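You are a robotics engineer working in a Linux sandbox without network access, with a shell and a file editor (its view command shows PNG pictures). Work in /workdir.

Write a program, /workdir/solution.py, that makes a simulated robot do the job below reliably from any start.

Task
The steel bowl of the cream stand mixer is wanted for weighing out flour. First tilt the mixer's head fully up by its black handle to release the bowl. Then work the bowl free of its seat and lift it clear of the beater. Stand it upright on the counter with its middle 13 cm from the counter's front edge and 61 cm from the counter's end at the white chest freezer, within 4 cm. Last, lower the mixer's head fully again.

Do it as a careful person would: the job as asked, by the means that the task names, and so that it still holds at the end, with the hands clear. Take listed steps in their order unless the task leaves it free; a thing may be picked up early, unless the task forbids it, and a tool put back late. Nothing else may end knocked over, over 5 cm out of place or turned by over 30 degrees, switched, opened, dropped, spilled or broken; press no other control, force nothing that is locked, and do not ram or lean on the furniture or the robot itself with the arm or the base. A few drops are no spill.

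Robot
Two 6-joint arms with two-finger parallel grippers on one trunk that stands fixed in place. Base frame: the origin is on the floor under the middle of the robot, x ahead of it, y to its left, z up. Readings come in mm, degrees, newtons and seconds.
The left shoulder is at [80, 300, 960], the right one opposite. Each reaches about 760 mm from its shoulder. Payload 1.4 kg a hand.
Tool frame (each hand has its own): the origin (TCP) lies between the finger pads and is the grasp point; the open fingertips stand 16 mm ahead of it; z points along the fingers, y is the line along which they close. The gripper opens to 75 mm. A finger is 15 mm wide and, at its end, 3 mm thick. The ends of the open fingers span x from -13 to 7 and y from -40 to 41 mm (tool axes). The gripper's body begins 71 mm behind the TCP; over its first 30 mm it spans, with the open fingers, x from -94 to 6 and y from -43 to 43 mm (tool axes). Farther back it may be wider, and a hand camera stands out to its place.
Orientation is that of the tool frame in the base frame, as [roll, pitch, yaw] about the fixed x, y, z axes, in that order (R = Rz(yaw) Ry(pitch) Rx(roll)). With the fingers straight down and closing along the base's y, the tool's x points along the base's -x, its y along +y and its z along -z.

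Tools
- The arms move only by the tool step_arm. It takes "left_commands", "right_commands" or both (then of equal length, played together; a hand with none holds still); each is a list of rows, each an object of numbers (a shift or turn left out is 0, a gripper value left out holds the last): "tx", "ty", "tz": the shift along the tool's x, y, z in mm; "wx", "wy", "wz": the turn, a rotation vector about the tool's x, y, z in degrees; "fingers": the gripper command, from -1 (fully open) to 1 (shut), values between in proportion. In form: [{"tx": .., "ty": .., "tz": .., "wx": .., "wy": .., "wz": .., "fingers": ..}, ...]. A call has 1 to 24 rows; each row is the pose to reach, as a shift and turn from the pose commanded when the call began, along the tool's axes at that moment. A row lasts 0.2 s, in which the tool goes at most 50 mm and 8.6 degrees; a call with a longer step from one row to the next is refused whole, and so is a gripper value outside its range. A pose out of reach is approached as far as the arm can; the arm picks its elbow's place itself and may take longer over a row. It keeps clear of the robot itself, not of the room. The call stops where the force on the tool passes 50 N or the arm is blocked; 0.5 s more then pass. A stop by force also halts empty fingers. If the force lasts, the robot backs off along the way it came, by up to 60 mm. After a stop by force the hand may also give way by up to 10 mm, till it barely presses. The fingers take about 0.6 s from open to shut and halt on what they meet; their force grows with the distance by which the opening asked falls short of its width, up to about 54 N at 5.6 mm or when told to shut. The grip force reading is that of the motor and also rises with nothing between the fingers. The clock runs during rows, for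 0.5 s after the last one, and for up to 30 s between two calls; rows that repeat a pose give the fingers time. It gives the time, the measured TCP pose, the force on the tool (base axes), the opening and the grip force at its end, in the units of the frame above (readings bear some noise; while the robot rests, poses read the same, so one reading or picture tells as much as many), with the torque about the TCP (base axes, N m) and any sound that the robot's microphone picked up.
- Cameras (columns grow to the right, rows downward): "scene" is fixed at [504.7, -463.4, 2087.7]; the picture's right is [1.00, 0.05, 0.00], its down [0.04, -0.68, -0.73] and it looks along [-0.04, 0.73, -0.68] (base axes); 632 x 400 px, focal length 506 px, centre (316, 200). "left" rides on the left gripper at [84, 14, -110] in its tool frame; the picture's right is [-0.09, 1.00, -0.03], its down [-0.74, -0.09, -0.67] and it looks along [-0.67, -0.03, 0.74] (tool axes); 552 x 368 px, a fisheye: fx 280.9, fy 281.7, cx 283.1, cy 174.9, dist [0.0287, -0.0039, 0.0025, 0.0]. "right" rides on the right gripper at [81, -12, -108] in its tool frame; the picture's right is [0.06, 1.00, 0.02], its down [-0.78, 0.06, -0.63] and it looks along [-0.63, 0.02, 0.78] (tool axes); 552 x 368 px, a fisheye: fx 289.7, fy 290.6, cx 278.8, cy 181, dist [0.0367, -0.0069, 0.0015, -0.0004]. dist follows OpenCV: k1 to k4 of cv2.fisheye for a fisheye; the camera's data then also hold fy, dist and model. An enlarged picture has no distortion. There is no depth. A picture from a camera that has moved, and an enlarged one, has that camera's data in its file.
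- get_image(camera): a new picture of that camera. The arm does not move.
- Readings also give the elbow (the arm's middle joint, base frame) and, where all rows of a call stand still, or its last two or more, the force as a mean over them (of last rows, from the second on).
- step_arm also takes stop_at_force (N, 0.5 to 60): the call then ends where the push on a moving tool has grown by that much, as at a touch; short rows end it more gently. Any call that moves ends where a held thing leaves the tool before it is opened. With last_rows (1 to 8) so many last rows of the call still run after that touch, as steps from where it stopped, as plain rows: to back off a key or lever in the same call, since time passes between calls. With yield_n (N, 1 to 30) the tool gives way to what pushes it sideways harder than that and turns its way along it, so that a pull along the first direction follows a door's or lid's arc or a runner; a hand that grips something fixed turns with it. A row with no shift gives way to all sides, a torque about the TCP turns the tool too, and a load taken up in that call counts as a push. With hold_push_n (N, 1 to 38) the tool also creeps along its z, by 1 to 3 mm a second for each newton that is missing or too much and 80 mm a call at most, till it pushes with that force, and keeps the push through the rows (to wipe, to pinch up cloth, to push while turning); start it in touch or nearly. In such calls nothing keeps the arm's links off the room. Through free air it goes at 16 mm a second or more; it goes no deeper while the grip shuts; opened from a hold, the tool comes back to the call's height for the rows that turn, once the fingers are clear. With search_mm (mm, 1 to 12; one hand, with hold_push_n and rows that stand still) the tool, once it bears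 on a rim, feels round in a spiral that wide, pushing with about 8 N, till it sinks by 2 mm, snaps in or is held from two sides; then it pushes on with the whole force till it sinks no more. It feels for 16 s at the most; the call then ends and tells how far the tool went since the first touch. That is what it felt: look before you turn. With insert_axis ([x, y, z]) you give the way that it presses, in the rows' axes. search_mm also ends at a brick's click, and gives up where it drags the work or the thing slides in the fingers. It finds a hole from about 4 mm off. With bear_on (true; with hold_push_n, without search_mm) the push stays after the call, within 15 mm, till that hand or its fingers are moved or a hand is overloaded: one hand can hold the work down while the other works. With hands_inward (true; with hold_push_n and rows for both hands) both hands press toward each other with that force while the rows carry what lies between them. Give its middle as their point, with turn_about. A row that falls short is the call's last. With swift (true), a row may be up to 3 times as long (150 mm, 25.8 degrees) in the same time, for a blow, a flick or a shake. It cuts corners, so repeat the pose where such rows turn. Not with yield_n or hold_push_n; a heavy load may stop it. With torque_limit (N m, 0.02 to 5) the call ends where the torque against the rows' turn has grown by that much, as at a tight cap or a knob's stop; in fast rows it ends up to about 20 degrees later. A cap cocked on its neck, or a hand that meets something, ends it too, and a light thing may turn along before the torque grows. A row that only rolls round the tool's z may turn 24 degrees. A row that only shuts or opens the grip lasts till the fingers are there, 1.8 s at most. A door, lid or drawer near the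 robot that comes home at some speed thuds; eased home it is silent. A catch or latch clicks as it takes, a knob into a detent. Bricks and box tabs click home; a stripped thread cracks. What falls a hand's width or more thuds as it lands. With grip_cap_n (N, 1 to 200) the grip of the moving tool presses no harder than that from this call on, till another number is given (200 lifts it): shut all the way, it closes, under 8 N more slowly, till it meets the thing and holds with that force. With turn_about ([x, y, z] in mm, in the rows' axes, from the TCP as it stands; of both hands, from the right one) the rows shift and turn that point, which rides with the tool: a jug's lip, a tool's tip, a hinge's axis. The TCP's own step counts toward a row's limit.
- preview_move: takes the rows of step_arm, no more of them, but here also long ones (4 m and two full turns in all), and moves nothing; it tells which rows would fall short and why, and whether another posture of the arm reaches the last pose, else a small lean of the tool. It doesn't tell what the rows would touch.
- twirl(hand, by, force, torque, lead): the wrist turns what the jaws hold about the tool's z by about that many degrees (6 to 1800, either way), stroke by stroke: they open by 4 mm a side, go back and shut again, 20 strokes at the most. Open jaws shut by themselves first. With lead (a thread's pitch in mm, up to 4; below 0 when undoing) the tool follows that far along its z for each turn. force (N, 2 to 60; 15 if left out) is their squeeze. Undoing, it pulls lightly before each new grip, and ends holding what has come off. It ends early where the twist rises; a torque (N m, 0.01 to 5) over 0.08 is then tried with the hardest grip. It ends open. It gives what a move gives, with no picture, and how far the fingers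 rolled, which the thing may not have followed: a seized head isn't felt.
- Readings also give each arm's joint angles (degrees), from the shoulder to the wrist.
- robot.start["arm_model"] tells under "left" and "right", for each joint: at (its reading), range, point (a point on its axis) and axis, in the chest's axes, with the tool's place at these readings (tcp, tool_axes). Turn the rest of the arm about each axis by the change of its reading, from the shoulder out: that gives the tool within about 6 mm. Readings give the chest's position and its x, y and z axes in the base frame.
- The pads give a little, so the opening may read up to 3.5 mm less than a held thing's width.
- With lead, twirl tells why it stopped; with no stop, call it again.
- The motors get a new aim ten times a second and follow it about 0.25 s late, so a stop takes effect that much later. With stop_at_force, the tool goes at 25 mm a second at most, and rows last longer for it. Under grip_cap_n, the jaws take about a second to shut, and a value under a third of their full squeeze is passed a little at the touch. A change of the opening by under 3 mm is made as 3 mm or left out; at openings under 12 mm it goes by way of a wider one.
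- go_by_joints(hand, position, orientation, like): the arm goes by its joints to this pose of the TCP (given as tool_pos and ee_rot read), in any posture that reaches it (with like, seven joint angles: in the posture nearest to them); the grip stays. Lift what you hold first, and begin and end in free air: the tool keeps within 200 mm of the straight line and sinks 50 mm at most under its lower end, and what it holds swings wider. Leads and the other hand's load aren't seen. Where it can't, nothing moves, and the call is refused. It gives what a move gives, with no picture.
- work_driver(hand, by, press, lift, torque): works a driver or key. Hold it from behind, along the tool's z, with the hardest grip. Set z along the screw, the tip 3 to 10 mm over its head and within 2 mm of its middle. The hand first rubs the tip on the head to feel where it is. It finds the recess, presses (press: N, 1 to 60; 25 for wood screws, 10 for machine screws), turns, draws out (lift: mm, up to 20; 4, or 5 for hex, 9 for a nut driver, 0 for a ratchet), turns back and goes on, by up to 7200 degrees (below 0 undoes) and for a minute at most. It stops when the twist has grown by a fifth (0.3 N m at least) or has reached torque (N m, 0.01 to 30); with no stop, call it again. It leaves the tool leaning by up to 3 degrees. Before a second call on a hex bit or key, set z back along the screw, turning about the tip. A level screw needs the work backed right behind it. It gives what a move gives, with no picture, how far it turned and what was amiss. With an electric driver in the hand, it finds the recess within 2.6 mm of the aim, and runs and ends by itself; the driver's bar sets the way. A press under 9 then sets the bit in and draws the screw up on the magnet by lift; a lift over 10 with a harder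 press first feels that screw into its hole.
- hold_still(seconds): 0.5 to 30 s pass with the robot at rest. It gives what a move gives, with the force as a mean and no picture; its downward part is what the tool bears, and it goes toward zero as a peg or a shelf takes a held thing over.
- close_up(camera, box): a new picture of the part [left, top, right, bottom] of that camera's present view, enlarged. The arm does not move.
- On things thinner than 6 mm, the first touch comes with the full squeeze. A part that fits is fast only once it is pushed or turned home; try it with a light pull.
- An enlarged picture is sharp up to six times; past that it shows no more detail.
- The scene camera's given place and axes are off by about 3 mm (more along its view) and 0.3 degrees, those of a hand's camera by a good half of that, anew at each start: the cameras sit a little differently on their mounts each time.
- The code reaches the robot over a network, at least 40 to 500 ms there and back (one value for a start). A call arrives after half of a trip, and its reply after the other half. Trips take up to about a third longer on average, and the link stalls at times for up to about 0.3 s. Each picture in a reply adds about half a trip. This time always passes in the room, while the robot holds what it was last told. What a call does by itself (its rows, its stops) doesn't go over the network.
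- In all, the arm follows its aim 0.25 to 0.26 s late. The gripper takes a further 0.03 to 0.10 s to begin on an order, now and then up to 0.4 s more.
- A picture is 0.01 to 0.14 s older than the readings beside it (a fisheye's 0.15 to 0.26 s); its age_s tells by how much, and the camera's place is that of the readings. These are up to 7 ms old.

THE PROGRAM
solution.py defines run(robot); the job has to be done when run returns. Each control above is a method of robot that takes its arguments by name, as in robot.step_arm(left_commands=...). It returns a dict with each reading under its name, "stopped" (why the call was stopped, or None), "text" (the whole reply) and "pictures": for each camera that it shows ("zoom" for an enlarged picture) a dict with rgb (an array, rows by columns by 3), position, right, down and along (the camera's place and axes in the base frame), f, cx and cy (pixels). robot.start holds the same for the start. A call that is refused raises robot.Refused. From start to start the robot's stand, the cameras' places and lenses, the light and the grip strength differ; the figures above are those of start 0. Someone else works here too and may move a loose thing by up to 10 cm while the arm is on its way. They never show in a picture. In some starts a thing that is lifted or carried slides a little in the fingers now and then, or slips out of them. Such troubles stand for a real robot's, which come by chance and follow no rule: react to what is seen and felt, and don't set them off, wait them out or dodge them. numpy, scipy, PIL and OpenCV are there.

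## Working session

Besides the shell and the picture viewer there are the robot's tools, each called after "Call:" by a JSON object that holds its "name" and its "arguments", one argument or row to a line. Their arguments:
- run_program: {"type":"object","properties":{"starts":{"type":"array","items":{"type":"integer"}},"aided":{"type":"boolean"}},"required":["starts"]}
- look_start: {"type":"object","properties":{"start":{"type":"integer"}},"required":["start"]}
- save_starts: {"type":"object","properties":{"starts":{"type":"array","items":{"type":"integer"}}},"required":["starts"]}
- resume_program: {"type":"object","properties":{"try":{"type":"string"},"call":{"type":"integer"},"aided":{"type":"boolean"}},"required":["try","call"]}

Start 0 reads:
clock: 0.0
left_tool_pos: [306.5, 298.0, 884.8]
left_ee_rot: [-179.7, 0.3, 179.4]
left_ft_force: [-1.0, 0.9, 0.0]
left_ft_torque: [-0.01, 0.01, 0.02]
left_grip_width: 75.0
left_finger_force: 0.0
left_joint angles: [0.3, 7.8, 0.0, 118.3, 53.6, 89.7, -0.3]
left_elbow: [115.7, 299.9, 1222.2]
right_tool_pos: [396.8, -300.3, 884.2]
right_ee_rot: [-179.5, 0.0, -179.6]
right_ft_force: [-0.1, 0.3, -1.1]
right_ft_torque: [-0.01, 0.01, 0.01]
right_grip_width: 75.0
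right_finger_force: 0.1
right_joint angles: [0.2, 26.8, 0.0, 93.4, 59.9, 90.5, -0.2]
right_elbow: [199.1, -299.0, 1196.0]
chest position: [0.0, -0.0, 960.1]
chest axes: [[1.0, 0.0, 0.0], [0.0, 1.0, 0.0], [0.0, 0.0, 1.0]]
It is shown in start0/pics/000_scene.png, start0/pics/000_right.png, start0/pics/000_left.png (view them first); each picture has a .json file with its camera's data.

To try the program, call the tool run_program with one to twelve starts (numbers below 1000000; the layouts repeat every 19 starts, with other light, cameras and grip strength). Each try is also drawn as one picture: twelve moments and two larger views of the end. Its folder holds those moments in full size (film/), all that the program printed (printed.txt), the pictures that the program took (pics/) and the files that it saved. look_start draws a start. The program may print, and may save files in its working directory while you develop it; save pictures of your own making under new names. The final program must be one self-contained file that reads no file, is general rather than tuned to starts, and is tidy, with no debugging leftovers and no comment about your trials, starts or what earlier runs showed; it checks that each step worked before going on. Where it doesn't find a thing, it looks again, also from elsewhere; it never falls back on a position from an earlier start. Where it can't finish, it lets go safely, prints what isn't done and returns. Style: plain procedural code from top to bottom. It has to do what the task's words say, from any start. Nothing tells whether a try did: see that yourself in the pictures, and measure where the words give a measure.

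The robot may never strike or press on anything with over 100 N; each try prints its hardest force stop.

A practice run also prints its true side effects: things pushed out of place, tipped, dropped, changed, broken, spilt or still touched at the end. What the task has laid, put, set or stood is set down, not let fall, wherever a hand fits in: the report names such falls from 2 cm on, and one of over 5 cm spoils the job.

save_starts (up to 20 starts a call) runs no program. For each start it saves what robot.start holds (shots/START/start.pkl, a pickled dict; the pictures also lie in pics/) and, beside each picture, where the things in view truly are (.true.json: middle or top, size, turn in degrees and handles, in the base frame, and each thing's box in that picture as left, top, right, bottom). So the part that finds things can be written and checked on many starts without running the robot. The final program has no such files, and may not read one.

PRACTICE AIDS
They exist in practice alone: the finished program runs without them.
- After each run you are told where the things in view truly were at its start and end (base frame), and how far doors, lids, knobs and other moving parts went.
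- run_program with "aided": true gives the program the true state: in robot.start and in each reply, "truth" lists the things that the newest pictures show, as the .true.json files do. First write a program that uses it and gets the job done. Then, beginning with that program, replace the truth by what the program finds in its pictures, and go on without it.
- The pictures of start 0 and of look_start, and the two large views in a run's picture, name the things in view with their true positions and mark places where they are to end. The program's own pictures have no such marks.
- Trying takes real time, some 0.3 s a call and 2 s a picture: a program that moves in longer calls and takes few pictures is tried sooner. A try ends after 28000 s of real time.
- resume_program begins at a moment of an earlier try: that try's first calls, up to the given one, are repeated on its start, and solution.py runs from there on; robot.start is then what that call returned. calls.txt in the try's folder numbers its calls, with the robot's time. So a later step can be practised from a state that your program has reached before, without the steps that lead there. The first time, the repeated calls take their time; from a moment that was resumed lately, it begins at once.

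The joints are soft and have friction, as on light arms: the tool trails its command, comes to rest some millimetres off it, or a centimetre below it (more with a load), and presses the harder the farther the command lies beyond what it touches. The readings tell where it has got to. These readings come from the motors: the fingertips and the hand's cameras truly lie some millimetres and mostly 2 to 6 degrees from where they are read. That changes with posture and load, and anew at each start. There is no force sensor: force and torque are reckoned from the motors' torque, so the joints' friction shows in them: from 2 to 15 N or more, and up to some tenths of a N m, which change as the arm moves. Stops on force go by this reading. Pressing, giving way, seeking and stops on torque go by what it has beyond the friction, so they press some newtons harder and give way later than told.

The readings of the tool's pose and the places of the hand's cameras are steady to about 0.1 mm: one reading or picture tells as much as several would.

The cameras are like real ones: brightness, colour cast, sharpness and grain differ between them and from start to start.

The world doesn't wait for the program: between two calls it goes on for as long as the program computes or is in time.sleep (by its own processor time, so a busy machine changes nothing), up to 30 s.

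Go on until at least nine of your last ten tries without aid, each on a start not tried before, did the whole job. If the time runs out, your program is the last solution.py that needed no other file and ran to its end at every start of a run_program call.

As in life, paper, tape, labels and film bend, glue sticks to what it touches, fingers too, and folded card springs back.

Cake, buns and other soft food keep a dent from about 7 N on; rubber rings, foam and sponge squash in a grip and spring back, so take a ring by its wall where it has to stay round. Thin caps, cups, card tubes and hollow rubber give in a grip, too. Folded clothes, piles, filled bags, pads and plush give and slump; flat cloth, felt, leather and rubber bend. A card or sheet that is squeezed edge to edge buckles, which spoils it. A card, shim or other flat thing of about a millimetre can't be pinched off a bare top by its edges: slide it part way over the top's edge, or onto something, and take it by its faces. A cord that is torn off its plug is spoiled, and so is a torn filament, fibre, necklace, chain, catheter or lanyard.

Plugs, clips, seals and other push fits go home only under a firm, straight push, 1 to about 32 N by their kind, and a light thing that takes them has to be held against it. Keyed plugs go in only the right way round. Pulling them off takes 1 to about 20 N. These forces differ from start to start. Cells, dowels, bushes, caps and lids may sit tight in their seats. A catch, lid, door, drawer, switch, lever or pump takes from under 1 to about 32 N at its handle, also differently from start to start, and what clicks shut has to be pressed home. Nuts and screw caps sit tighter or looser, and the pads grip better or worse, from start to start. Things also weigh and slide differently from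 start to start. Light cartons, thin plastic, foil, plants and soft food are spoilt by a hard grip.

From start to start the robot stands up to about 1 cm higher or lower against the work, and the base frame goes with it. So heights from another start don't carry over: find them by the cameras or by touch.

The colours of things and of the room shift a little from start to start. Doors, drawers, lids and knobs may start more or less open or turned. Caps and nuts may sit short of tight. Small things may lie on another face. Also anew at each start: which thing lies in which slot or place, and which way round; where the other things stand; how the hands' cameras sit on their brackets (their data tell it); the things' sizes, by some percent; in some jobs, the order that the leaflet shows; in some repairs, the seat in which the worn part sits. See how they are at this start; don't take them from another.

```bash
cd /workdir; ls -laR . | head -50; cat start0/pics/*.json
```

```text
.:
total 16
drwxr-xr-x  4 agent agent 4096 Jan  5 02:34 .
drwxr-xr-x 22 root  root  4096 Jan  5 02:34 ..
drwxr-xr-x  2 agent agent 4096 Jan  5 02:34 pics
drwxr-xr-x  3 agent agent 4096 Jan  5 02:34 start0

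./pics:
total 8
drwxr-xr-x 2 agent agent 4096 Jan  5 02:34 .
drwxr-xr-x 4 agent agent 4096 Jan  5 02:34 ..

./start0:
total 12
drwxr-xr-x 3 agent agent 4096 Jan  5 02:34 .
drwxr-xr-x 4 agent agent 4096 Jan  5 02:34 ..
drwxr-xr-x 2 agent agent 4096 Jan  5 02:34 pics

./start0/pics:
total 980
drwxr-xr-x 2 agent agent   4096 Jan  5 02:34 .
drwxr-xr-x 3 agent agent   4096 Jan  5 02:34 ..
-rw-r--r-- 1 agent agent    268 Jan  1  1970 000_left.json
-rw-r--r-- 1 agent agent 304090 Jan  1  1970 000_left.png
-rw-r--r-- 1 agent agent    272 Jan  1  1970 000_right.json
-rw-r--r-- 1 agent agent 307192 Jan  1  1970 000_right.png
-rw-r--r-- 1 agent agent    196 Jan  1  1970 000_scene.json
-rw-r--r-- 1 agent agent 368379 Jan  1  1970 000_scene.png
{"position": [223.1, 312.8, 993.4], "right": [0.0994, 0.9946, 0.0291], "down": [0.7341, -0.093, 0.6726], "along": [0.6718, -0.0455, -0.7394], "f": 280.9, "cx": 283.1, "cy": 174.9, "fy": 281.7, "dist": [0.0287, -0.0039, 0.0025, 0.0], "model": "fisheye", "age_s": 0.247}{"position": [315.9, -313.0, 991.3], "right": [-0.0632, 0.9976, -0.0283], "down": [0.7764, 0.067, 0.6268], "along": [0.6271, 0.0175, -0.7787], "f": 289.7, "cx": 278.8, "cy": 181.0, "fy": 290.6, "dist": [0.0367, -0.0069, 0.0015, -0.0004], "model": "fisheye", "age_s": 0.21}{"position": [504.7, -463.4, 2087.7], "right": [0.9987, 0.0515, 0.0], "down": [0.0351, -0.6808, -0.7316], "along": [-0.0377, 0.7306, -0.6817], "f": 505.9, "cx": 316.0, "cy": 200.0, "age_s": 0.097}
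```

View /workdir/start0/pics/000_scene.png

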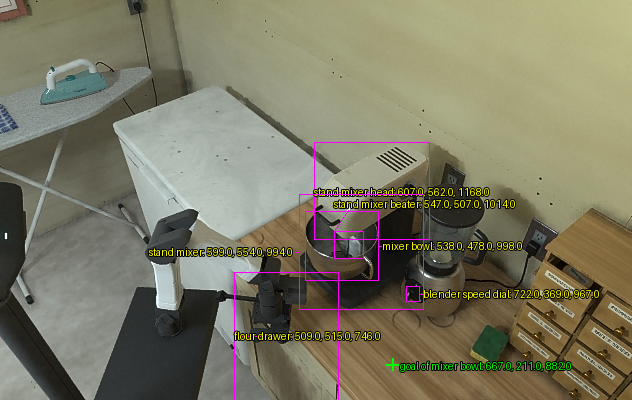

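View /workdir/start0/pics/000_right.png

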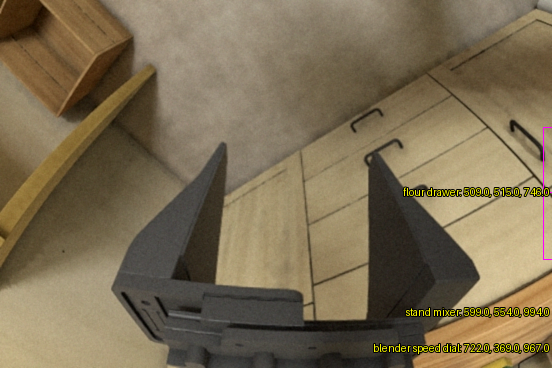

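View /workdir/start0/pics/000_left.png

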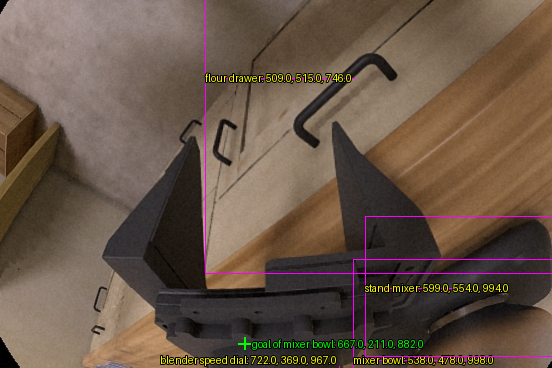

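Call:
{"name": "save_starts", "arguments": {
  "starts": [0,1,2,3,4,5,6,7,8,9,10,11,12,13,14,15,16,17,18,19]
}}

```text
shots/0: start.pkl, pics/000_scene.true.json, pics/000_right.true.json, pics/000_left.true.json
shots/1: start.pkl, pics/000_scene.true.json, pics/000_right.true.json, pics/000_left.true.json
shots/2: start.pkl, pics/000_scene.true.json, pics/000_right.true.json, pics/000_left.true.json
shots/3: start.pkl, pics/000_scene.true.json, pics/000_right.true.json, pics/000_left.true.json
shots/4: start.pkl, pics/000_scene.true.json, pics/000_right.true.json, pics/000_left.true.json
shots/5: start.pkl, pics/000_scene.true.json, pics/000_right.true.json, pics/000_left.true.json
shots/6: start.pkl, pics/000_scene.true.json, pics/000_right.true.json, pics/000_left.true.json
shots/7: start.pkl, pics/000_scene.true.json, pics/000_right.true.json, pics/000_left.true.json
shots/8: start.pkl, pics/000_scene.true.json, pics/000_right.true.json, pics/000_left.true.json
shots/9: start.pkl, pics/000_scene.true.json, pics/000_right.true.json, pics/000_left.true.json
shots/10: start.pkl, pics/000_scene.true.json, pics/000_right.true.json, pics/000_left.true.json
shots/11: start.pkl, pics/000_scene.true.json, pics/000_right.true.json, pics/000_left.true.json
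shots/12: start.pkl, pics/000_scene.true.json, pics/000_right.true.json, pics/000_left.true.json
shots/13: start.pkl, 
shots/14: start.pkl, pics/000_scene.true.json, pics/000_right.true.json, pics/000_left.true.json
shots/15: start.pkl, pics/000_scene.true.json, pics/000_right.true.json, pics/000_left.true.json
shots/16: start.pkl, pics/000_scene.true.json, pics/000_right.true.json, pics/000_left.true.json
shots/17: start.pkl, pics/000_scene.true.json, pics/000_right.true.json, pics/000_left.true.json
shots/18: start.pkl, pics/000_scene.true.json, pics/000_right.true.json, pics/000_left.true.json
shots/19: start.pkl, pics/000_scene.true.json, pics/000_right.true.json, pics/000_left.true.json
```

```bash
cd /workdir; nproc; free -g; python3 -c "import cv2, scipy, numpy, sys; print(cv2.__version__, scipy.__version__, numpy.__version__, sys.version)"; pip list 2>/dev/null
```

```text
2
               total        used        free      shared  buff/cache   available
Mem:               3           0           3           0           0           3
Swap:              0           0           0
4.12.0 1.16.1 2.3.5 3.13.15 (main, Aug  5 2026, 12:25:43) [GCC 15.3.0]
```

```bash
cd /workdir; ls shots/0/pics shots/13 shots/13/pics; cat shots/0/pics/000_scene.true.json; echo; python3 -c "
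import pickle
d=pickle.load(open('shots/0/start.pkl','rb'))
for k,v in d.items():
    if k!='pictures': print(k,':',v)
print({k:{kk:(vv if kk!='rgb' else vv.shape) for kk,vv in v.items()} for k,v in d['pictures'].items()})
d=pickle.load(open('shots/13/start.pkl','rb'))
print(d.keys()); print(d.get('text'))
"
```

```text
shots/0/pics:
000_left.json
000_left.png
000_left.true.json
000_right.json
000_right.png
000_right.true.json
000_scene.json
000_scene.png
000_scene.true.json

shots/13:
pics
start.pkl

shots/13/pics:
000_left.json
000_left.png
000_right.json
000_right.png
000_scene.json
000_scene.png
{"time_s": 0.0, "things": [{"name": "stand mixer head", "centre": [607.0, 562.0, 1168.0], "handles": [[476.0, 443.0, 1170.0]], "moves": "turns", "axis": [-0.67, 0.74, 0.0], "pivot": [699.0, 645.0, 1114.0], "now": -0.0, "shut_open": [0.0, 50.0], "box": [314, 142, 429, 239]}, {"name": "mixer bowl", "centre": [538.0, 478.0, 998.0], "size": [237.0, 200.0, 150.0], "yaw": -50.0, "tilt": 0, "foot_top_z": [923.0, 1073.0], "handles": [[609.0, 392.0, 1023.0]], "box": [305, 211, 378, 280]}, {"name": "pantry counter", "top": [751.0, 58.0, 882.0], "size": [1440.0, 140.0], "yaw": -48.0}, {"name": "flour drawer", "centre": [509.0, 515.0, 746.0], "handles": [[331.0, 355.0, 768.0]], "moves": "slides", "axis": [-0.74, -0.67, 0.0], "now": 0.0, "shut_open": [0.0, 407.0], "box": [234, 272, 338, 400]}, {"name": "stand mixer beater", "centre": [547.0, 507.0, 1014.0], "moves": "turns", "axis": [0.0, 0.0, 1.0], "pivot": [547.0, 507.0, 1070.0], "now": 0.0, "shut_open": [0.0, 180.0], "box": [334, 231, 363, 258]}, {"name": "blender speed dial", "centre": [722.0, 369.0, 967.0], "handles": [[723.0, 370.0, 967.0]], "moves": "turns", "axis": [0.74, 0.67, -0.06], "pivot": [731.0, 377.0, 966.0], "now": 0.0,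 "shut_open": [0.0, 120.0], "box": [406, 286, 419, 301]}, {"name": "stand mixer", "centre": [599.0, 554.0, 994.0], "size": [254.0, 350.0, 224.0], "yaw": -48.0, "tilt": 0, "foot_top_z": [882.0, 1106.0], "box": [299, 194, 423, 309]}]}
stopped : None
text : clock: 0.0
left_tool_pos: [306.5, 298.0, 884.8]
left_ee_rot: [-179.7, 0.3, 179.4]
left_ft_force: [-1.0, 0.9, 0.0]
left_ft_torque: [-0.01, 0.01, 0.02]
left_grip_width: 75.0
left_finger_force: 0.0
left_joint angles: [0.3, 7.8, 0.0, 118.3, 53.6, 89.7, -0.3]
left_elbow: [115.7, 299.9, 1222.2]
right_tool_pos: [396.8, -300.3, 884.2]
right_ee_rot: [-179.5, 0.0, -179.6]
right_ft_force: [-0.1, 0.3, -1.1]
right_ft_torque: [-0.01, 0.01, 0.01]
right_grip_width: 75.0
right_finger_force: 0.1
right_joint angles: [0.2, 26.8, 0.0, 93.4, 59.9, 90.5, -0.2]
right_elbow: [199.1, -299.0, 1196.0]
chest position: [0.0, -0.0, 960.1]
chest axes: [[1.0, 0.0, 0.0], [0.0, 1.0, 0.0], [0.0, 0.0, 1.0]]
clock : 0.0
left_tool_pos : [306.5, 298.0, 884.8]
left_ee_rot : [-179.7, 0.3, 179.4]
left_ft_force : [-1.0, 0.9, 0.0]
left_ft_torque : [-0.01, 0.01, 0.02]
left_grip_width : 75.0
left_finger_force : 0.0
left_joint angles : [0.3, 7.8, 0.0, 118.3, 53.6, 89.7, -0.3]
left_elbow : [115.7, 299.9, 1222.2]
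right_tool_pos : [396.8, -300.3, 884.2]
right_ee_rot : [-179.5, 0.0, -179.6]
right_ft_force : [-0.1, 0.3, -1.1]
right_ft_torque : [-0.01, 0.01, 0.01]
right_grip_width : 75.0
right_finger_force : 0.1
right_joint angles : [0.2, 26.8, 0.0, 93.4, 59.9, 90.5, -0.2]
right_elbow : [199.1, -299.0, 1196.0]
chest position : [0.0, -0.0, 960.1]
chest axes : [[1.0, 0.0, 0.0], [0.0, 1.0, 0.0], [0.0, 0.0, 1.0]]
arm_model : {'left': {'at': [0.3, 7.83, 0.0, 118.31, 53.57, 89.74, -0.26], 'range': [[-148.0, 173.0], [-88.0, 118.0], [0.0, 0.0], [2.0, 175.0], [-88.0, 88.0], [2.0, 178.0], [-118.0, 118.0]], 'point': [[60.0, 300.0, -40.9], [80.0, 299.9, 0.0], [80.0, 299.9, 0.0], [116.0, 299.7, 261.5], [349.2, 298.5, 165.5], [389.1, 298.3, 91.7], [349.8, 298.3, 56.2]], 'axis': [[0.0, 0.0, -1.0], [0.0052, 1.0, 0.0], [0.0, 0.0, 0.0], [0.0052, 1.0, 0.0], [0.0052, 1.0, 0.0], [1.0, -0.0052, 0.0052], [-0.0051, 0.0046, 1.0]], 'slides': [False, False, False, False, False, False, False], 'tcp': [306.5, 298.1, -75.0], 'tool_axes': [[-0.9999, 0.0099, -0.0052], [0.0099, 0.9999, -0.0046], [0.0051, -0.0046, -1.0]]}, 'right': {'at': [0.22, 26.78, 0.0, 93.39, 59.88, 90.5, -0.2], 'range': [[-148.0, 173.0], [-88.0, 118.0], [0.0, 0.0], [2.0, 175.0], [-88.0, 88.0], [2.0, 178.0], [-118.0, 118.0]], 'point': [[60.0, -300.0, -40.9], [80.0, -299.9, 0.0], [80.0, -299.9, 0.0], [198.9, -299.4, 235.7], [440.9, -298.5, 164.5], [480.4, -298.4, 90.4], [440.8, -298.8, 55.2]], 'axis': [[0.0, 0.0, 1.0], [-0.0038, 1.0, 0.0], [0.0, 0.0, 0.0], [-0.0038, 1.0, 0.0], [-0.0038, 1.0, 0.0], [-1.0, -0.0038, 0.0007], [-0.0007, -0.0087, -1.0]], 'slides': [False, False, False, False, False, False, False], 'tcp': [396.7, -300.3, -75.8], 'tool_axes': [[-1.0, -0.0074, 0.0008], [-0.0074, 0.9999, -0.0087], [-0.0007, -0.0087, -1.0]]}}
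{'scene': {'position': array([ 504.7, -463.4, 2087.7]), 'right': array([0.9987, 0.0515, 0.    ]), 'down': array([ 0.0351, -0.6808, -0.7316]), 'along': array([-0.0377,  0.7306, -0.6817]), 'f': 505.9, 'cx': 316.0, 'cy': 200.0, 'age_s': 0.097, 'rgb': (400, 632, 3)}, 'right': {'position': array([ 315.9, -313. ,  991.3]), 'right': array([-0.0632,  0.9976, -0.0283]), 'down': array([0.7764, 0.067 , 0.6268]), 'along': array([ 0.6271,  0.0175, -0.7787]), 'f': 289.7, 'cx': 278.8, 'cy': 181.0, 'fy': 290.6, 'dist': array([ 0.0367, -0.0069,  0.0015, -0.0004]), 'model': 'fisheye', 'age_s': 0.21, 'rgb': (368, 552, 3)}, 'left': {'position': array([223.1, 312.8, 993.4]), 'right': array([0.0994, 0.9946, 0.0291]), 'down': array([ 0.7341, -0.093 ,  0.6726]), 'along': array([ 0.6718, -0.0455, -0.7394]), 'f': 280.9, 'cx': 283.1, 'cy': 174.9, 'fy': 281.7, 'dist': array([ 0.0287, -0.0039,  0.0025,  0.    ]), 'model': 'fisheye', 'age_s': 0.247, 'rgb': (368, 552, 3)}}
dict_keys(['stopped', 'text', 'clock', 'left_tool_pos', 'left_ee_rot', 'left_ft_force', 'left_ft_torque', 'left_grip_width', 'left_finger_force', 'left_joint angles', 'left_elbow', 'right_tool_pos', 'right_ee_rot', 'right_ft_force', 'right_ft_torque', 'right_grip_width', 'right_finger_force', 'right_joint angles', 'right_elbow', 'chest position', 'chest axes', 'pictures', 'arm_model'])
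clock: 0.0
left_tool_pos: [305.4, 301.0, 884.7]
left_ee_rot: [179.6, 0.0, 179.7]
left_ft_force: [-0.8, 0.6, 0.0]
left_ft_torque: [0.03, 0.03, 0.02]
left_grip_width: 75.0
left_finger_force: 0.1
left_joint angles: [0.1, 7.8, 0.0, 118.4, 53.8, 90.4, -0.2]
left_elbow: [116.1, 300.0, 1222.0]
right_tool_pos: [397.9, -298.6, 884.2]
right_ee_rot: [179.6, 0.2, -179.6]
right_ft_force: [-0.1, 0.5, 0.5]
right_ft_torque: [-0.01, 0.01, 0.01]
right_grip_width: 75.0
right_finger_force: 0.1
right_joint angles: [0.1, 26.8, 0.0, 93.4, 59.7, 89.6, -0.3]
right_elbow: [199.1, -299.9, 1196.1]
chest position: [-0.1, -0.2, 959.9]
chest axes: [[1.0, 0.0, 0.0], [0.0, 1.0, 0.0], [0.0, 0.0, 1.0]]
```

```bash
cd /workdir; mkdir -p dev; cat > dev/sum.py <<'E'
import json,pickle,glob,os,numpy as np
from PIL import Image
for s in range(20):
    d=pickle.load(open(f'shots/{s}/start.pkl','rb'))
    c=d['pictures']['scene']
    print(s,'cam',c['position'],c['along'],c['f'],c['rgb'].shape,'L',d['left_tool_pos'],'R',d['right_tool_pos'], d['chest position'])
    p=f'shots/{s}/pics/000_scene.true.json'
    if os.path.exists(p):
        for t in json.load(open(p))['things']:
            print('    ',{k:v for k,v in t.items() if k not in('box','moves')})
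ims=[Image.open(f'shots/{s}/pics/000_scene.png').convert('RGB') for s in range(20)]
for k in range(0,20,6):
    W=Image.new('RGB',(640*2,420*3))
    for i,im in enumerate(ims[k:k+6]): W.paste(im,((i%2)*640,(i//2)*420))
    W.save(f'dev/sheet{k}.png')
E
python3 dev/sum.py | grep -v -e beater -e drawer -e dial
```

```text
0 cam [ 504.7 -463.4 2087.7] [-0.0377  0.7306 -0.6817] 505.9 (400, 632, 3) L [306.5, 298.0, 884.8] R [396.8, -300.3, 884.2] [0.0, -0.0, 960.1]
     {'name': 'stand mixer head', 'centre': [607.0, 562.0, 1168.0], 'handles': [[476.0, 443.0, 1170.0]], 'axis': [-0.67, 0.74, 0.0], 'pivot': [699.0, 645.0, 1114.0], 'now': -0.0, 'shut_open': [0.0, 50.0]}
     {'name': 'mixer bowl', 'centre': [538.0, 478.0, 998.0], 'size': [237.0, 200.0, 150.0], 'yaw': -50.0, 'tilt': 0, 'foot_top_z': [923.0, 1073.0], 'handles': [[609.0, 392.0, 1023.0]]}
     {'name': 'pantry counter', 'top': [751.0, 58.0, 882.0], 'size': [1440.0, 140.0], 'yaw': -48.0}
     {'name': 'stand mixer', 'centre': [599.0, 554.0, 994.0], 'size': [254.0, 350.0, 224.0], 'yaw': -48.0, 'tilt': 0, 'foot_top_z': [882.0, 1106.0]}
1 cam [  54.8 -764.7 1764.9] [ 0.3049  0.7535 -0.5824] 305.2 (400, 632, 3) L [292.0, 378.4, 885.2] R [291.9, -378.3, 884.2] [0.1, -0.1, 960.0]
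     {'name': 'stand mixer head', 'centre': [641.0, 176.0, 1165.0], 'handles': [[464.0, 174.0, 1167.0]], 'axis': [-0.01, 1.0, 0.0], 'pivot': [765.0, 176.0, 1111.0], 'now': -0.0, 'shut_open': [0.0, 50.0]}
     {'name': 'mixer bowl', 'centre': [514.0, 154.0, 995.0], 'size': [237.0, 200.0, 150.0], 'yaw': -93.0, 'tilt': 0, 'foot_top_z': [920.0, 1070.0], 'handles': [[509.0, 42.0, 1020.0]]}
     {'name': 'sponge', 'centre': [604.0, -309.0, 896.0], 'corners': [[552.0, -293.0, 883.0], [570.0, -351.0, 897.0], [655.0, -324.0, 909.0], [637.0, -267.0, 883.0]], 'top_z': 911.0}
     {'name': 'stand mixer', 'centre': [630.0, 175.0, 991.0], 'size': [254.0, 350.0, 224.0], 'yaw': -90.0, 'tilt': 0, 'foot_top_z': [879.0, 1103.0]}
2 cam [ 624.3 -487.3 2042. ] [-0.1179  0.6821 -0.7217] 471.1 (400, 632, 3) L [299.6, 244.1, 885.1] R [397.5, -298.6, 884.1] [0.1, -0.1, 959.9]
     {'name': 'stand mixer head', 'centre': [669.0, 386.0, 1161.0], 'handles': [[531.0, 276.0, 1163.0]], 'axis': [-0.62, 0.78, 0.0], 'pivot': [766.0, 464.0, 1107.0], 'now': -0.0, 'shut_open': [0.0, 50.0]}
     {'name': 'mixer bowl', 'centre': [603.0, 296.0, 991.0], 'size': [237.0, 200.0, 150.0], 'yaw': -53.0, 'tilt': 0, 'foot_top_z': [916.0, 1066.0], 'handles': [[669.0, 206.0, 1016.0]]}
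     {'name': 'pantry counter', 'top': [781.0, -125.0, 875.0], 'size': [1440.0, 140.0], 'yaw': -52.0}
     {'name': 'stand mixer', 'centre': [661.0, 380.0, 987.0], 'size': [254.0, 350.0, 224.0], 'yaw': -52.0, 'tilt': 0, 'foot_top_z': [875.0, 1099.0]}
3 cam [-232.9 -382.8 1917.5] [ 0.7457  0.2249 -0.6272] 441.2 (400, 632, 3) L [396.8, 297.2, 885.5] R [306.3, -298.6, 884.4] [0.1, 0.1, 960.0]
     {'name': 'stand mixer head', 'centre': [683.0, -241.0, 1169.0], 'handles': [[506.0, -230.0, 1171.0]], 'axis': [0.07, 1.0, 0.0], 'pivot': [806.0, -250.0, 1115.0], 'now': -0.0, 'shut_open': [0.0, 50.0]}
     {'name': 'mixer bowl', 'centre': [560.0, -259.0, 999.0], 'size': [237.0, 200.0, 150.0], 'yaw': -97.0, 'tilt': 0, 'foot_top_z': [924.0, 1074.0], 'handles': [[547.0, -370.0, 1024.0]]}
     {'name': 'pantry counter', 'top': [421.0, -695.0, 884.0], 'size': [1440.0, 140.0], 'yaw': -94.0}
     {'name': 'chest freezer lid', 'centre': [692.0, 560.0, 825.0], 'handles': [[400.0, 579.0, 818.0]], 'axis': [0.07, 1.0, 0.0], 'pivot': [959.0, 542.0, 800.0], 'now': -0.0, 'shut_open': [0.0, 80.0]}
     {'name': 'stand mixer', 'centre': [672.0, -241.0, 995.0], 'size': [254.0, 350.0, 224.0], 'yaw': -94.0, 'tilt': 0, 'foot_top_z': [883.0, 1107.0]}
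     {'name': 'blender', 'centre': [717.0, -464.0, 958.0], 'size': [170.0, 170.0, 150.0], 'yaw': -94.0, 'tilt': 0, 'foot_top_z': [883.0, 1033.0]}
4 cam [-139.6  646.6 1954.5] [ 0.6142 -0.3697 -0.6972] 487.5 (400, 632, 3) L [306.0, 298.4, 884.3] R [396.6, -298.4, 883.9] [0.0, -0.0, 960.0]
     {'name': 'stand mixer head', 'centre': [610.0, 562.0, 1174.0], 'handles': [[492.0, 430.0, 1177.0]], 'axis': [-0.75, 0.67, 0.0], 'pivot': [693.0, 654.0, 1121.0], 'now': -0.0, 'shut_open': [0.0, 50.0]}
     {'name': 'mixer bowl', 'centre': [548.0, 453.0, 1004.0], 'size': [237.0, 200.0, 150.0], 'yaw': -43.0, 'tilt': 0, 'foot_top_z': [929.0, 1079.0], 'handles': [[629.0, 377.0, 1029.0]]}
     {'name': 'pantry counter', 'top': [806.0, 76.0, 889.0], 'size': [1440.0, 140.0], 'yaw': -42.0}
     {'name': 'stand mixer', 'centre': [603.0, 554.0, 1001.0], 'size': [254.0, 350.0, 224.0], 'yaw': -42.0, 'tilt': 0, 'foot_top_z': [889.0, 1113.0]}
5 cam [  30.1  545.  1898.2] [ 0.4264 -0.5355 -0.729 ] 368.2 (400, 632, 3) L [305.6, 300.1, 883.9] R [296.4, -247.4, 884.2] [-0.1, 0.0, 960.2]
     {'name': 'stand mixer head', 'centre': [653.0, 156.0, 1163.0], 'handles': [[477.0, 158.0, 1166.0]], 'axis': [0.01, 1.0, 0.0], 'pivot': [778.0, 155.0, 1110.0], 'now': -0.0, 'shut_open': [0.0, 50.0]}
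     {'name': 'mixer bowl', 'centre': [544.0, 143.0, 993.0], 'size': [237.0, 200.0, 150.0], 'yaw': -94.0, 'tilt': 0, 'foot_top_z': [918.0, 1068.0], 'handles': [[537.0, 31.0, 1018.0]]}
     {'name': 'pantry counter', 'top': [418.0, -312.0, 878.0], 'size': [1440.0, 140.0], 'yaw': -91.0}
     {'name': 'beeswax candle', 'centre': [380.0, -275.0, 522.0], 'size': [52.0, 52.0, 60.0], 'yaw': -91.0, 'tilt': 0, 'foot_top_z': [492.0, 552.0]}
     {'name': 'beeswax candle', 'centre': [380.0, -175.0, 522.0], 'size': [52.0, 52.0, 60.0], 'yaw': -91.0, 'tilt': 0, 'foot_top_z': [492.0, 552.0]}
     {'name': 'beeswax candle', 'centre': [376.0, -377.0, 522.0], 'size': [52.0, 52.0, 60.0], 'yaw': -91.0, 'tilt': 0, 'foot_top_z': [492.0, 552.0]}
     {'name': 'sponge', 'centre': [677.0, -339.0, 894.0], 'corners': [[626.0, -322.0, 882.0], [682.0, -392.0, 894.0], [729.0, -355.0, 893.0], [673.0, -285.0, 881.0]], 'top_z': 911.0}
     {'name': 'stand mixer', 'centre': [643.0, 156.0, 990.0], 'size': [254.0, 350.0, 224.0], 'yaw': -91.0, 'tilt': 0, 'foot_top_z': [878.0, 1102.0]}
     {'name': 'beeswax candle', 'centre': [375.0, -477.0, 522.0], 'size': [52.0, 52.0, 60.0], 'yaw': -91.0, 'tilt': 0, 'foot_top_z': [492.0, 552.0]}
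     {'name': 'blender', 'centre': [700.0, -64.0, 953.0], 'size': [170.0, 170.0, 150.0], 'yaw': -91.0, 'tilt': 0, 'foot_top_z': [878.0, 1028.0]}
6 cam [  -9.5 -957.1 2161.3] [ 0.2823  0.6608 -0.6955] 435.5 (400, 632, 3) L [309.3, 300.6, 1032.7] R [235.3, -461.8, 1034.0] [-0.1, 0.0, 960.1]
     {'name': 'stand mixer head', 'centre': [654.0, 121.0, 1164.0], 'handles': [[477.0, 130.0, 1167.0]], 'axis': [0.05, 1.0, 0.0], 'pivot': [778.0, 114.0, 1111.0], 'now': -0.0, 'shut_open': [0.0, 50.0]}
     {'name': 'mixer bowl', 'centre': [546.0, 96.0, 994.0], 'size': [237.0, 200.0, 150.0], 'yaw': -95.0, 'tilt': 0, 'foot_top_z': [919.0, 1069.0], 'handles': [[536.0, -16.0, 1019.0]]}
     {'name': 'pantry counter', 'top': [398.0, -336.0, 879.0], 'size': [1440.0, 140.0], 'yaw': -93.0}
     {'name': 'stand mixer', 'centre': [643.0, 121.0, 991.0], 'size': [254.0, 350.0, 224.0], 'yaw': -93.0, 'tilt': 0, 'foot_top_z': [879.0, 1103.0]}
     {'name': 'sponge', 'centre': [586.0, -267.0, 895.0], 'corners': [[539.0, -240.0, 882.0], [543.0, -300.0, 882.0], [632.0, -294.0, 896.0], [629.0, -234.0, 882.0]], 'top_z': 911.0}
7 cam [ 256.4 1258.8 2000.1] [ 0.1715 -0.7751 -0.6081] 549.5 (400, 632, 3) L [306.0, 298.2, 1032.5] R [236.2, -462.1, 1033.8] [-0.0, -0.0, 959.8]
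     {'name': 'stand mixer head', 'centre': [659.0, 439.0, 1175.0], 'handles': [[482.0, 443.0, 1177.0]], 'axis': [0.02, 1.0, 0.0], 'pivot': [783.0, 436.0, 1121.0], 'now': -0.0, 'shut_open': [0.0, 50.0]}
     {'name': 'mixer bowl', 'centre': [535.0, 425.0, 1005.0], 'size': [237.0, 200.0, 150.0], 'yaw': -95.0, 'tilt': 0, 'foot_top_z': [929.0, 1080.0], 'handles': [[526.0, 314.0, 1029.0]]}
     {'name': 'pantry counter', 'top': [419.0, -26.0, 889.0], 'size': [1440.0, 140.0], 'yaw': -91.0}
     {'name': 'floor cloth', 'centre': [499.0, -529.0, 890.0], 'corners': [[347.0, -367.0, 890.0], [339.0, -669.0, 890.0], [642.0, -684.0, 890.0], [651.0, -382.0, 892.0]], 'top_z': 893.0, 'own_corners': [[347.0, -367.0, 890.0], [339.0, -669.0, 890.0], [642.0, -684.0, 890.0], [651.0, -382.0, 892.0]], 'lies_open': 1.0}
     {'name': 'sponge', 'centre': [599.0, 44.0, 905.0], 'corners': [[557.0, 77.0, 906.0], [586.0, -8.0, 918.0], [642.0, 11.0, 892.0], [613.0, 96.0, 892.0]], 'top_z': 921.0}
     {'name': 'blender', 'centre': [704.0, 218.0, 964.0], 'size': [170.0, 170.0, 150.0], 'yaw': -91.0, 'tilt': 0, 'foot_top_z': [889.0, 1039.0]}
     {'name': 'blender jug', 'centre': [703.0, 193.0, 1142.0], 'size': [190.0, 136.0, 205.0], 'yaw': -91.0, 'tilt': 0, 'foot_top_z': [1039.0, 1244.0], 'handles': [[701.0, 110.0, 1166.0]]}
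     {'name': 'stand mixer', 'centre': [648.0, 439.0, 1001.0], 'size': [254.0, 350.0, 224.0], 'yaw': -91.0, 'tilt': 0, 'foot_top_z': [889.0, 1113.0]}
8 cam [ 206.4 -728.4 1797.6] [ 0.2233  0.7589 -0.6118] 319.7 (400, 632, 3) L [298.5, 246.5, 884.6] R [306.3, -297.8, 884.3] [0.0, -0.1, 960.1]
     {'name': 'stand mixer head', 'centre': [662.0, 137.0, 1163.0], 'handles': [[487.0, 116.0, 1165.0]], 'axis': [-0.12, 0.99, 0.0], 'pivot': [785.0, 152.0, 1109.0], 'now': -0.0, 'shut_open': [0.0, 50.0]}
     {'name': 'mixer bowl', 'centre': [559.0, 102.0, 993.0], 'size': [237.0, 200.0, 150.0], 'yaw': -88.0, 'tilt': 0, 'foot_top_z': [918.0, 1068.0], 'handles': [[563.0, -9.0, 1018.0]]}
     {'name': 'pantry counter', 'top': [489.0, -357.0, 877.0], 'size': [1440.0, 140.0], 'yaw': -83.0}
     {'name': 'sponge', 'centre': [670.0, -274.0, 894.0], 'corners': [[617.0, -265.0, 880.0], [682.0, -326.0, 894.0], [723.0, -282.0, 880.0], [657.0, -221.0, 880.0]], 'top_z': 909.0}
     {'name': 'stand mixer', 'centre': [651.0, 136.0, 989.0], 'size': [254.0, 350.0, 224.0], 'yaw': -83.0, 'tilt': 0, 'foot_top_z': [877.0, 1101.0]}
     {'name': 'lid', 'centre': [488.0, 61.0, 522.0], 'size': [86.0, 86.0, 18.0], 'yaw': -71.0, 'tilt': 0, 'foot_top_z': [513.0, 531.0]}
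9 cam [ -92.3  518.6 1830.9] [ 0.5276 -0.5662 -0.6333] 375.8 (400, 632, 3) L [393.8, 299.8, 891.6] R [306.8, -297.5, 884.2] [0.1, -0.0, 960.0]
     {'name': 'stand mixer head', 'centre': [637.0, 102.0, 1156.0], 'handles': [[461.0, 94.0, 1158.0]], 'axis': [-0.04, 1.0, 0.0], 'pivot': [761.0, 106.0, 1102.0], 'now': -0.0, 'shut_open': [0.0, 50.0]}
     {'name': 'mixer bowl', 'centre': [534.0, 72.0, 986.0], 'size': [237.0, 200.0, 150.0], 'yaw': -85.0, 'tilt': 0, 'foot_top_z': [911.0, 1061.0], 'handles': [[544.0, -40.0, 1011.0]]}
     {'name': 'sponge', 'centre': [644.0, -339.0, 886.0], 'corners': [[592.0, -354.0, 873.0], [678.0, -381.0, 887.0], [696.0, -324.0, 873.0], [611.0, -296.0, 873.0]], 'top_z': 902.0}
     {'name': 'stand mixer', 'centre': [626.0, 101.0, 982.0], 'size': [254.0, 350.0, 224.0], 'yaw': -88.0, 'tilt': 0, 'foot_top_z': [870.0, 1094.0]}
     {'name': 'blender', 'centre': [695.0, -116.0, 945.0], 'size': [170.0, 170.0, 150.0], 'yaw': -88.0, 'tilt': 0, 'foot_top_z': [870.0, 1020.0]}
10 cam [  11.  -804.2 2074. ] [ 0.3964  0.4247 -0.814 ] 463.4 (400, 632, 3) L [393.7, 298.2, 891.9] R [307.1, -298.6, 884.6] [-0.0, 0.1, 960.0]
     {'name': 'stand mixer head', 'centre': [633.0, -518.0, 1174.0], 'handles': [[502.0, -399.0, 1176.0]], 'axis': [0.68, 0.74, 0.0], 'pivot': [724.0, -602.0, 1120.0], 'now': -0.0, 'shut_open': [0.0, 50.0]}
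     {'name': 'mixer bowl', 'centre': [538.0, -463.0, 1004.0], 'size': [237.0, 200.0, 150.0], 'yaw': -135.0, 'tilt': 0, 'foot_top_z': [929.0, 1079.0], 'handles': [[459.0, -542.0, 1029.0]]}
     {'name': 'stand mixer', 'centre': [625.0, -511.0, 1000.0], 'size': [254.0, 350.0, 224.0], 'yaw': -132.0, 'tilt': 0, 'foot_top_z': [888.0, 1112.0]}
11 cam [-593.4 -676.2 2172.7] [ 0.6949  0.3137 -0.6471] 549.5 (400, 632, 3) L [396.3, 299.8, 885.8] R [298.2, -246.4, 882.5] [-0.1, -0.0, 960.0]
     {'name': 'stand mixer head', 'centre': [619.0, -511.0, 1175.0], 'handles': [[488.0, -393.0, 1177.0]], 'axis': [0.67, 0.75, 0.0], 'pivot': [712.0, -594.0, 1121.0], 'now': -0.0, 'shut_open': [0.0, 50.0]}
     {'name': 'mixer bowl', 'centre': [504.0, -451.0, 1005.0], 'size': [237.0, 200.0, 150.0], 'yaw': -134.0, 'tilt': 0, 'foot_top_z': [930.0, 1080.0], 'handles': [[426.0, -531.0, 1030.0]]}
12 cam [-121.4  315.5 1964. ] [ 0.6251 -0.3487 -0.6983] 529.1 (400, 632, 3) L [313.1, 299.8, 1033.6] R [236.5, -462.9, 1034.3] [-0.2, 0.2, 959.9]
     {'name': 'stand mixer head', 'centre': [627.0, 180.0, 1163.0], 'handles': [[450.0, 183.0, 1165.0]], 'axis': [0.02, 1.0, 0.0], 'pivot': [751.0, 177.0, 1109.0], 'now': -0.0, 'shut_open': [0.0, 50.0]}
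     {'name': 'mixer bowl', 'centre': [520.0, 164.0, 992.0], 'size': [237.0, 200.0, 150.0], 'yaw': -91.0, 'tilt': 0, 'foot_top_z': [917.0, 1067.0], 'handles': [[518.0, 53.0, 1017.0]]}
     {'name': 'pantry counter', 'top': [387.0, -285.0, 877.0], 'size': [1440.0, 140.0], 'yaw': -91.0}
     {'name': 'stand mixer', 'centre': [616.0, 180.0, 989.0], 'size': [254.0, 350.0, 224.0], 'yaw': -91.0, 'tilt': 0, 'foot_top_z': [877.0, 1101.0]}
     {'name': 'sponge', 'centre': [574.0, -260.0, 893.0], 'corners': [[524.0, -280.0, 880.0], [612.0, -298.0, 894.0], [624.0, -239.0, 880.0], [536.0, -221.0, 880.0]], 'top_z': 909.0}
     {'name': 'floor cloth', 'centre': [467.0, -788.0, 878.0], 'corners': [[315.0, -626.0, 878.0], [306.0, -929.0, 878.0], [610.0, -943.0, 878.0], [618.0, -641.0, 880.0]], 'top_z': 881.0, 'own_corners': [[315.0, -626.0, 878.0], [306.0, -929.0, 878.0], [610.0, -943.0, 878.0], [618.0, -641.0, 880.0]], 'lies_open': 1.0}
13 cam [-307.4  168.3 2131.3] [ 0.652   0.2698 -0.7086] 549.5 (400, 632, 3) L [305.4, 301.0, 884.7] R [397.9, -298.6, 884.2] [-0.1, -0.2, 959.9]
14 cam [-462.5  526.4 1975.8] [ 0.7306 -0.1548 -0.665 ] 544.7 (400, 632, 3) L [295.9, 245.1, 890.5] R [396.6, -298.9, 884.3] [-0.0, -0.1, 959.9]
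     {'name': 'stand mixer head', 'centre': [370.0, 734.0, 1174.0], 'handles': [[244.0, 611.0, 1176.0]], 'axis': [-0.7, 0.72, 0.0], 'pivot': [459.0, 820.0, 1120.0], 'now': -0.0, 'shut_open': [0.0, 50.0]}
     {'name': 'mixer bowl', 'centre': [306.0, 645.0, 1004.0], 'size': [237.0, 200.0, 150.0], 'yaw': -42.0, 'tilt': 0, 'foot_top_z': [929.0, 1079.0], 'handles': [[389.0, 570.0, 1029.0]]}
     {'name': 'pantry counter', 'top': [533.0, 236.0, 888.0], 'size': [1440.0, 140.0], 'yaw': -46.0}
     {'name': 'sponge', 'centre': [701.0, 433.0, 904.0], 'corners': [[661.0, 397.0, 891.0], [719.0, 382.0, 905.0], [741.0, 469.0, 917.0], [683.0, 484.0, 905.0]], 'top_z': 920.0}
15 cam [-213.4  519.8 2057. ] [ 0.6272 -0.1978 -0.7534] 549.5 (400, 632, 3) L [305.7, 298.8, 884.6] R [396.7, -299.2, 884.0] [-0.1, -0.1, 959.9]
     {'name': 'stand mixer head', 'centre': [550.0, 657.0, 1173.0], 'handles': [[423.0, 534.0, 1175.0]], 'axis': [-0.7, 0.72, 0.0], 'pivot': [639.0, 744.0, 1119.0], 'now': -0.0, 'shut_open': [0.0, 50.0]}
     {'name': 'mixer bowl', 'centre': [482.0, 552.0, 1002.0], 'size': [237.0, 200.0, 150.0], 'yaw': -45.0, 'tilt': 0, 'foot_top_z': [927.0, 1077.0], 'handles': [[560.0, 472.0, 1027.0]]}
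     {'name': 'pantry counter', 'top': [712.0, 159.0, 887.0], 'size': [1440.0, 140.0], 'yaw': -46.0}
16 cam [-299.3 -684.9 1970.5] [ 0.6396  0.3671 -0.6754] 437.2 (400, 632, 3) L [396.3, 300.3, 885.5] R [306.6, -300.7, 884.4] [-0.1, -0.0, 960.2]
     {'name': 'stand mixer head', 'centre': [606.0, -544.0, 1175.0], 'handles': [[475.0, -425.0, 1177.0]], 'axis': [0.67, 0.74, 0.0], 'pivot': [698.0, -627.0, 1121.0], 'now': -0.0, 'shut_open': [0.0, 50.0]}
     {'name': 'mixer bowl', 'centre': [508.0, -492.0, 1005.0], 'size': [237.0, 200.0, 150.0], 'yaw': -131.0, 'tilt': 0, 'foot_top_z': [929.0, 1080.0], 'handles': [[435.0, -576.0, 1029.0]]}
     {'name': 'stand mixer', 'centre': [598.0, -537.0, 1001.0], 'size': [254.0, 350.0, 224.0], 'yaw': -132.0, 'tilt': 0, 'foot_top_z': [889.0, 1113.0]}
17 cam [ 514.1 -602.7 1961.2] [-0.0245  0.8153 -0.5785] 508.9 (400, 632, 3) L [296.0, 246.8, 890.6] R [397.8, -299.1, 884.3] [-0.0, 0.0, 960.1]
     {'name': 'stand mixer head', 'centre': [624.0, 493.0, 1169.0], 'handles': [[498.0, 369.0, 1172.0]], 'axis': [-0.7, 0.71, 0.0], 'pivot': [713.0, 580.0, 1116.0], 'now': -0.0, 'shut_open': [0.0, 50.0]}
     {'name': 'mixer bowl', 'centre': [553.0, 393.0, 999.0], 'size': [237.0, 200.0, 150.0], 'yaw': -46.0, 'tilt': 0, 'foot_top_z': [924.0, 1074.0], 'handles': [[631.0, 312.0, 1024.0]]}
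     {'name': 'pantry counter', 'top': [790.0, -4.0, 884.0], 'size': [1440.0, 140.0], 'yaw': -45.0}
     {'name': 'stand mixer', 'centre': [616.0, 485.0, 996.0], 'size': [254.0, 350.0, 224.0], 'yaw': -45.0, 'tilt': 0, 'foot_top_z': [884.0, 1108.0]}
18 cam [ 223.3  884.4 2108.3] [ 0.1347 -0.7157 -0.6853] 492.8 (400, 632, 3) L [305.6, 298.2, 1033.4] R [239.1, -464.8, 1034.7] [0.0, -0.0, 960.0]
     {'name': 'stand mixer head', 'centre': [653.0, -118.0, 1162.0], 'handles': [[477.0, -99.0, 1165.0]], 'axis': [0.11, 0.99, 0.0], 'pivot': [776.0, -132.0, 1109.0], 'now': -0.0, 'shut_open': [0.0, 50.0]}
     {'name': 'mixer bowl', 'centre': [548.0, -131.0, 992.0], 'size': [237.0, 200.0, 150.0], 'yaw': -93.0, 'tilt': 0, 'foot_top_z': [917.0, 1067.0], 'handles': [[543.0, -243.0, 1017.0]]}
     {'name': 'pantry counter', 'top': [372.0, -560.0, 877.0], 'size': [1440.0, 140.0], 'yaw': -96.0}
     {'name': 'sponge', 'centre': [593.0, -555.0, 893.0], 'corners': [[540.0, -562.0, 880.0], [620.0, -601.0, 894.0], [647.0, -548.0, 880.0], [567.0, -508.0, 880.0]], 'top_z': 909.0}
19 cam [-370.7  328.6 1865.8] [ 0.8358 -0.1384 -0.5313] 533.9 (400, 632, 3) L [306.3, 298.2, 884.9] R [396.7, -300.3, 884.2] [0.1, -0.1, 960.2]
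     {'name': 'stand mixer head', 'centre': [607.0, 562.0, 1168.0], 'handles': [[476.0, 443.0, 1170.0]], 'axis': [-0.67, 0.74, 0.0], 'pivot': [699.0, 645.0, 1114.0], 'now': -0.0, 'shut_open': [0.0, 50.0]}
     {'name': 'mixer bowl', 'centre': [538.0, 478.0, 998.0], 'size': [237.0, 200.0, 150.0], 'yaw': -50.0, 'tilt': 0, 'foot_top_z': [923.0, 1073.0], 'handles': [[609.0, 392.0, 1023.0]]}
     {'name': 'pantry counter', 'top': [751.0, 58.0, 882.0], 'size': [1440.0, 140.0], 'yaw': -48.0}
     {'name': 'stand mixer', 'centre': [599.0, 554.0, 994.0], 'size': [254.0, 350.0, 224.0], 'yaw': -48.0, 'tilt': 0, 'foot_top_z': [882.0, 1106.0]}
```

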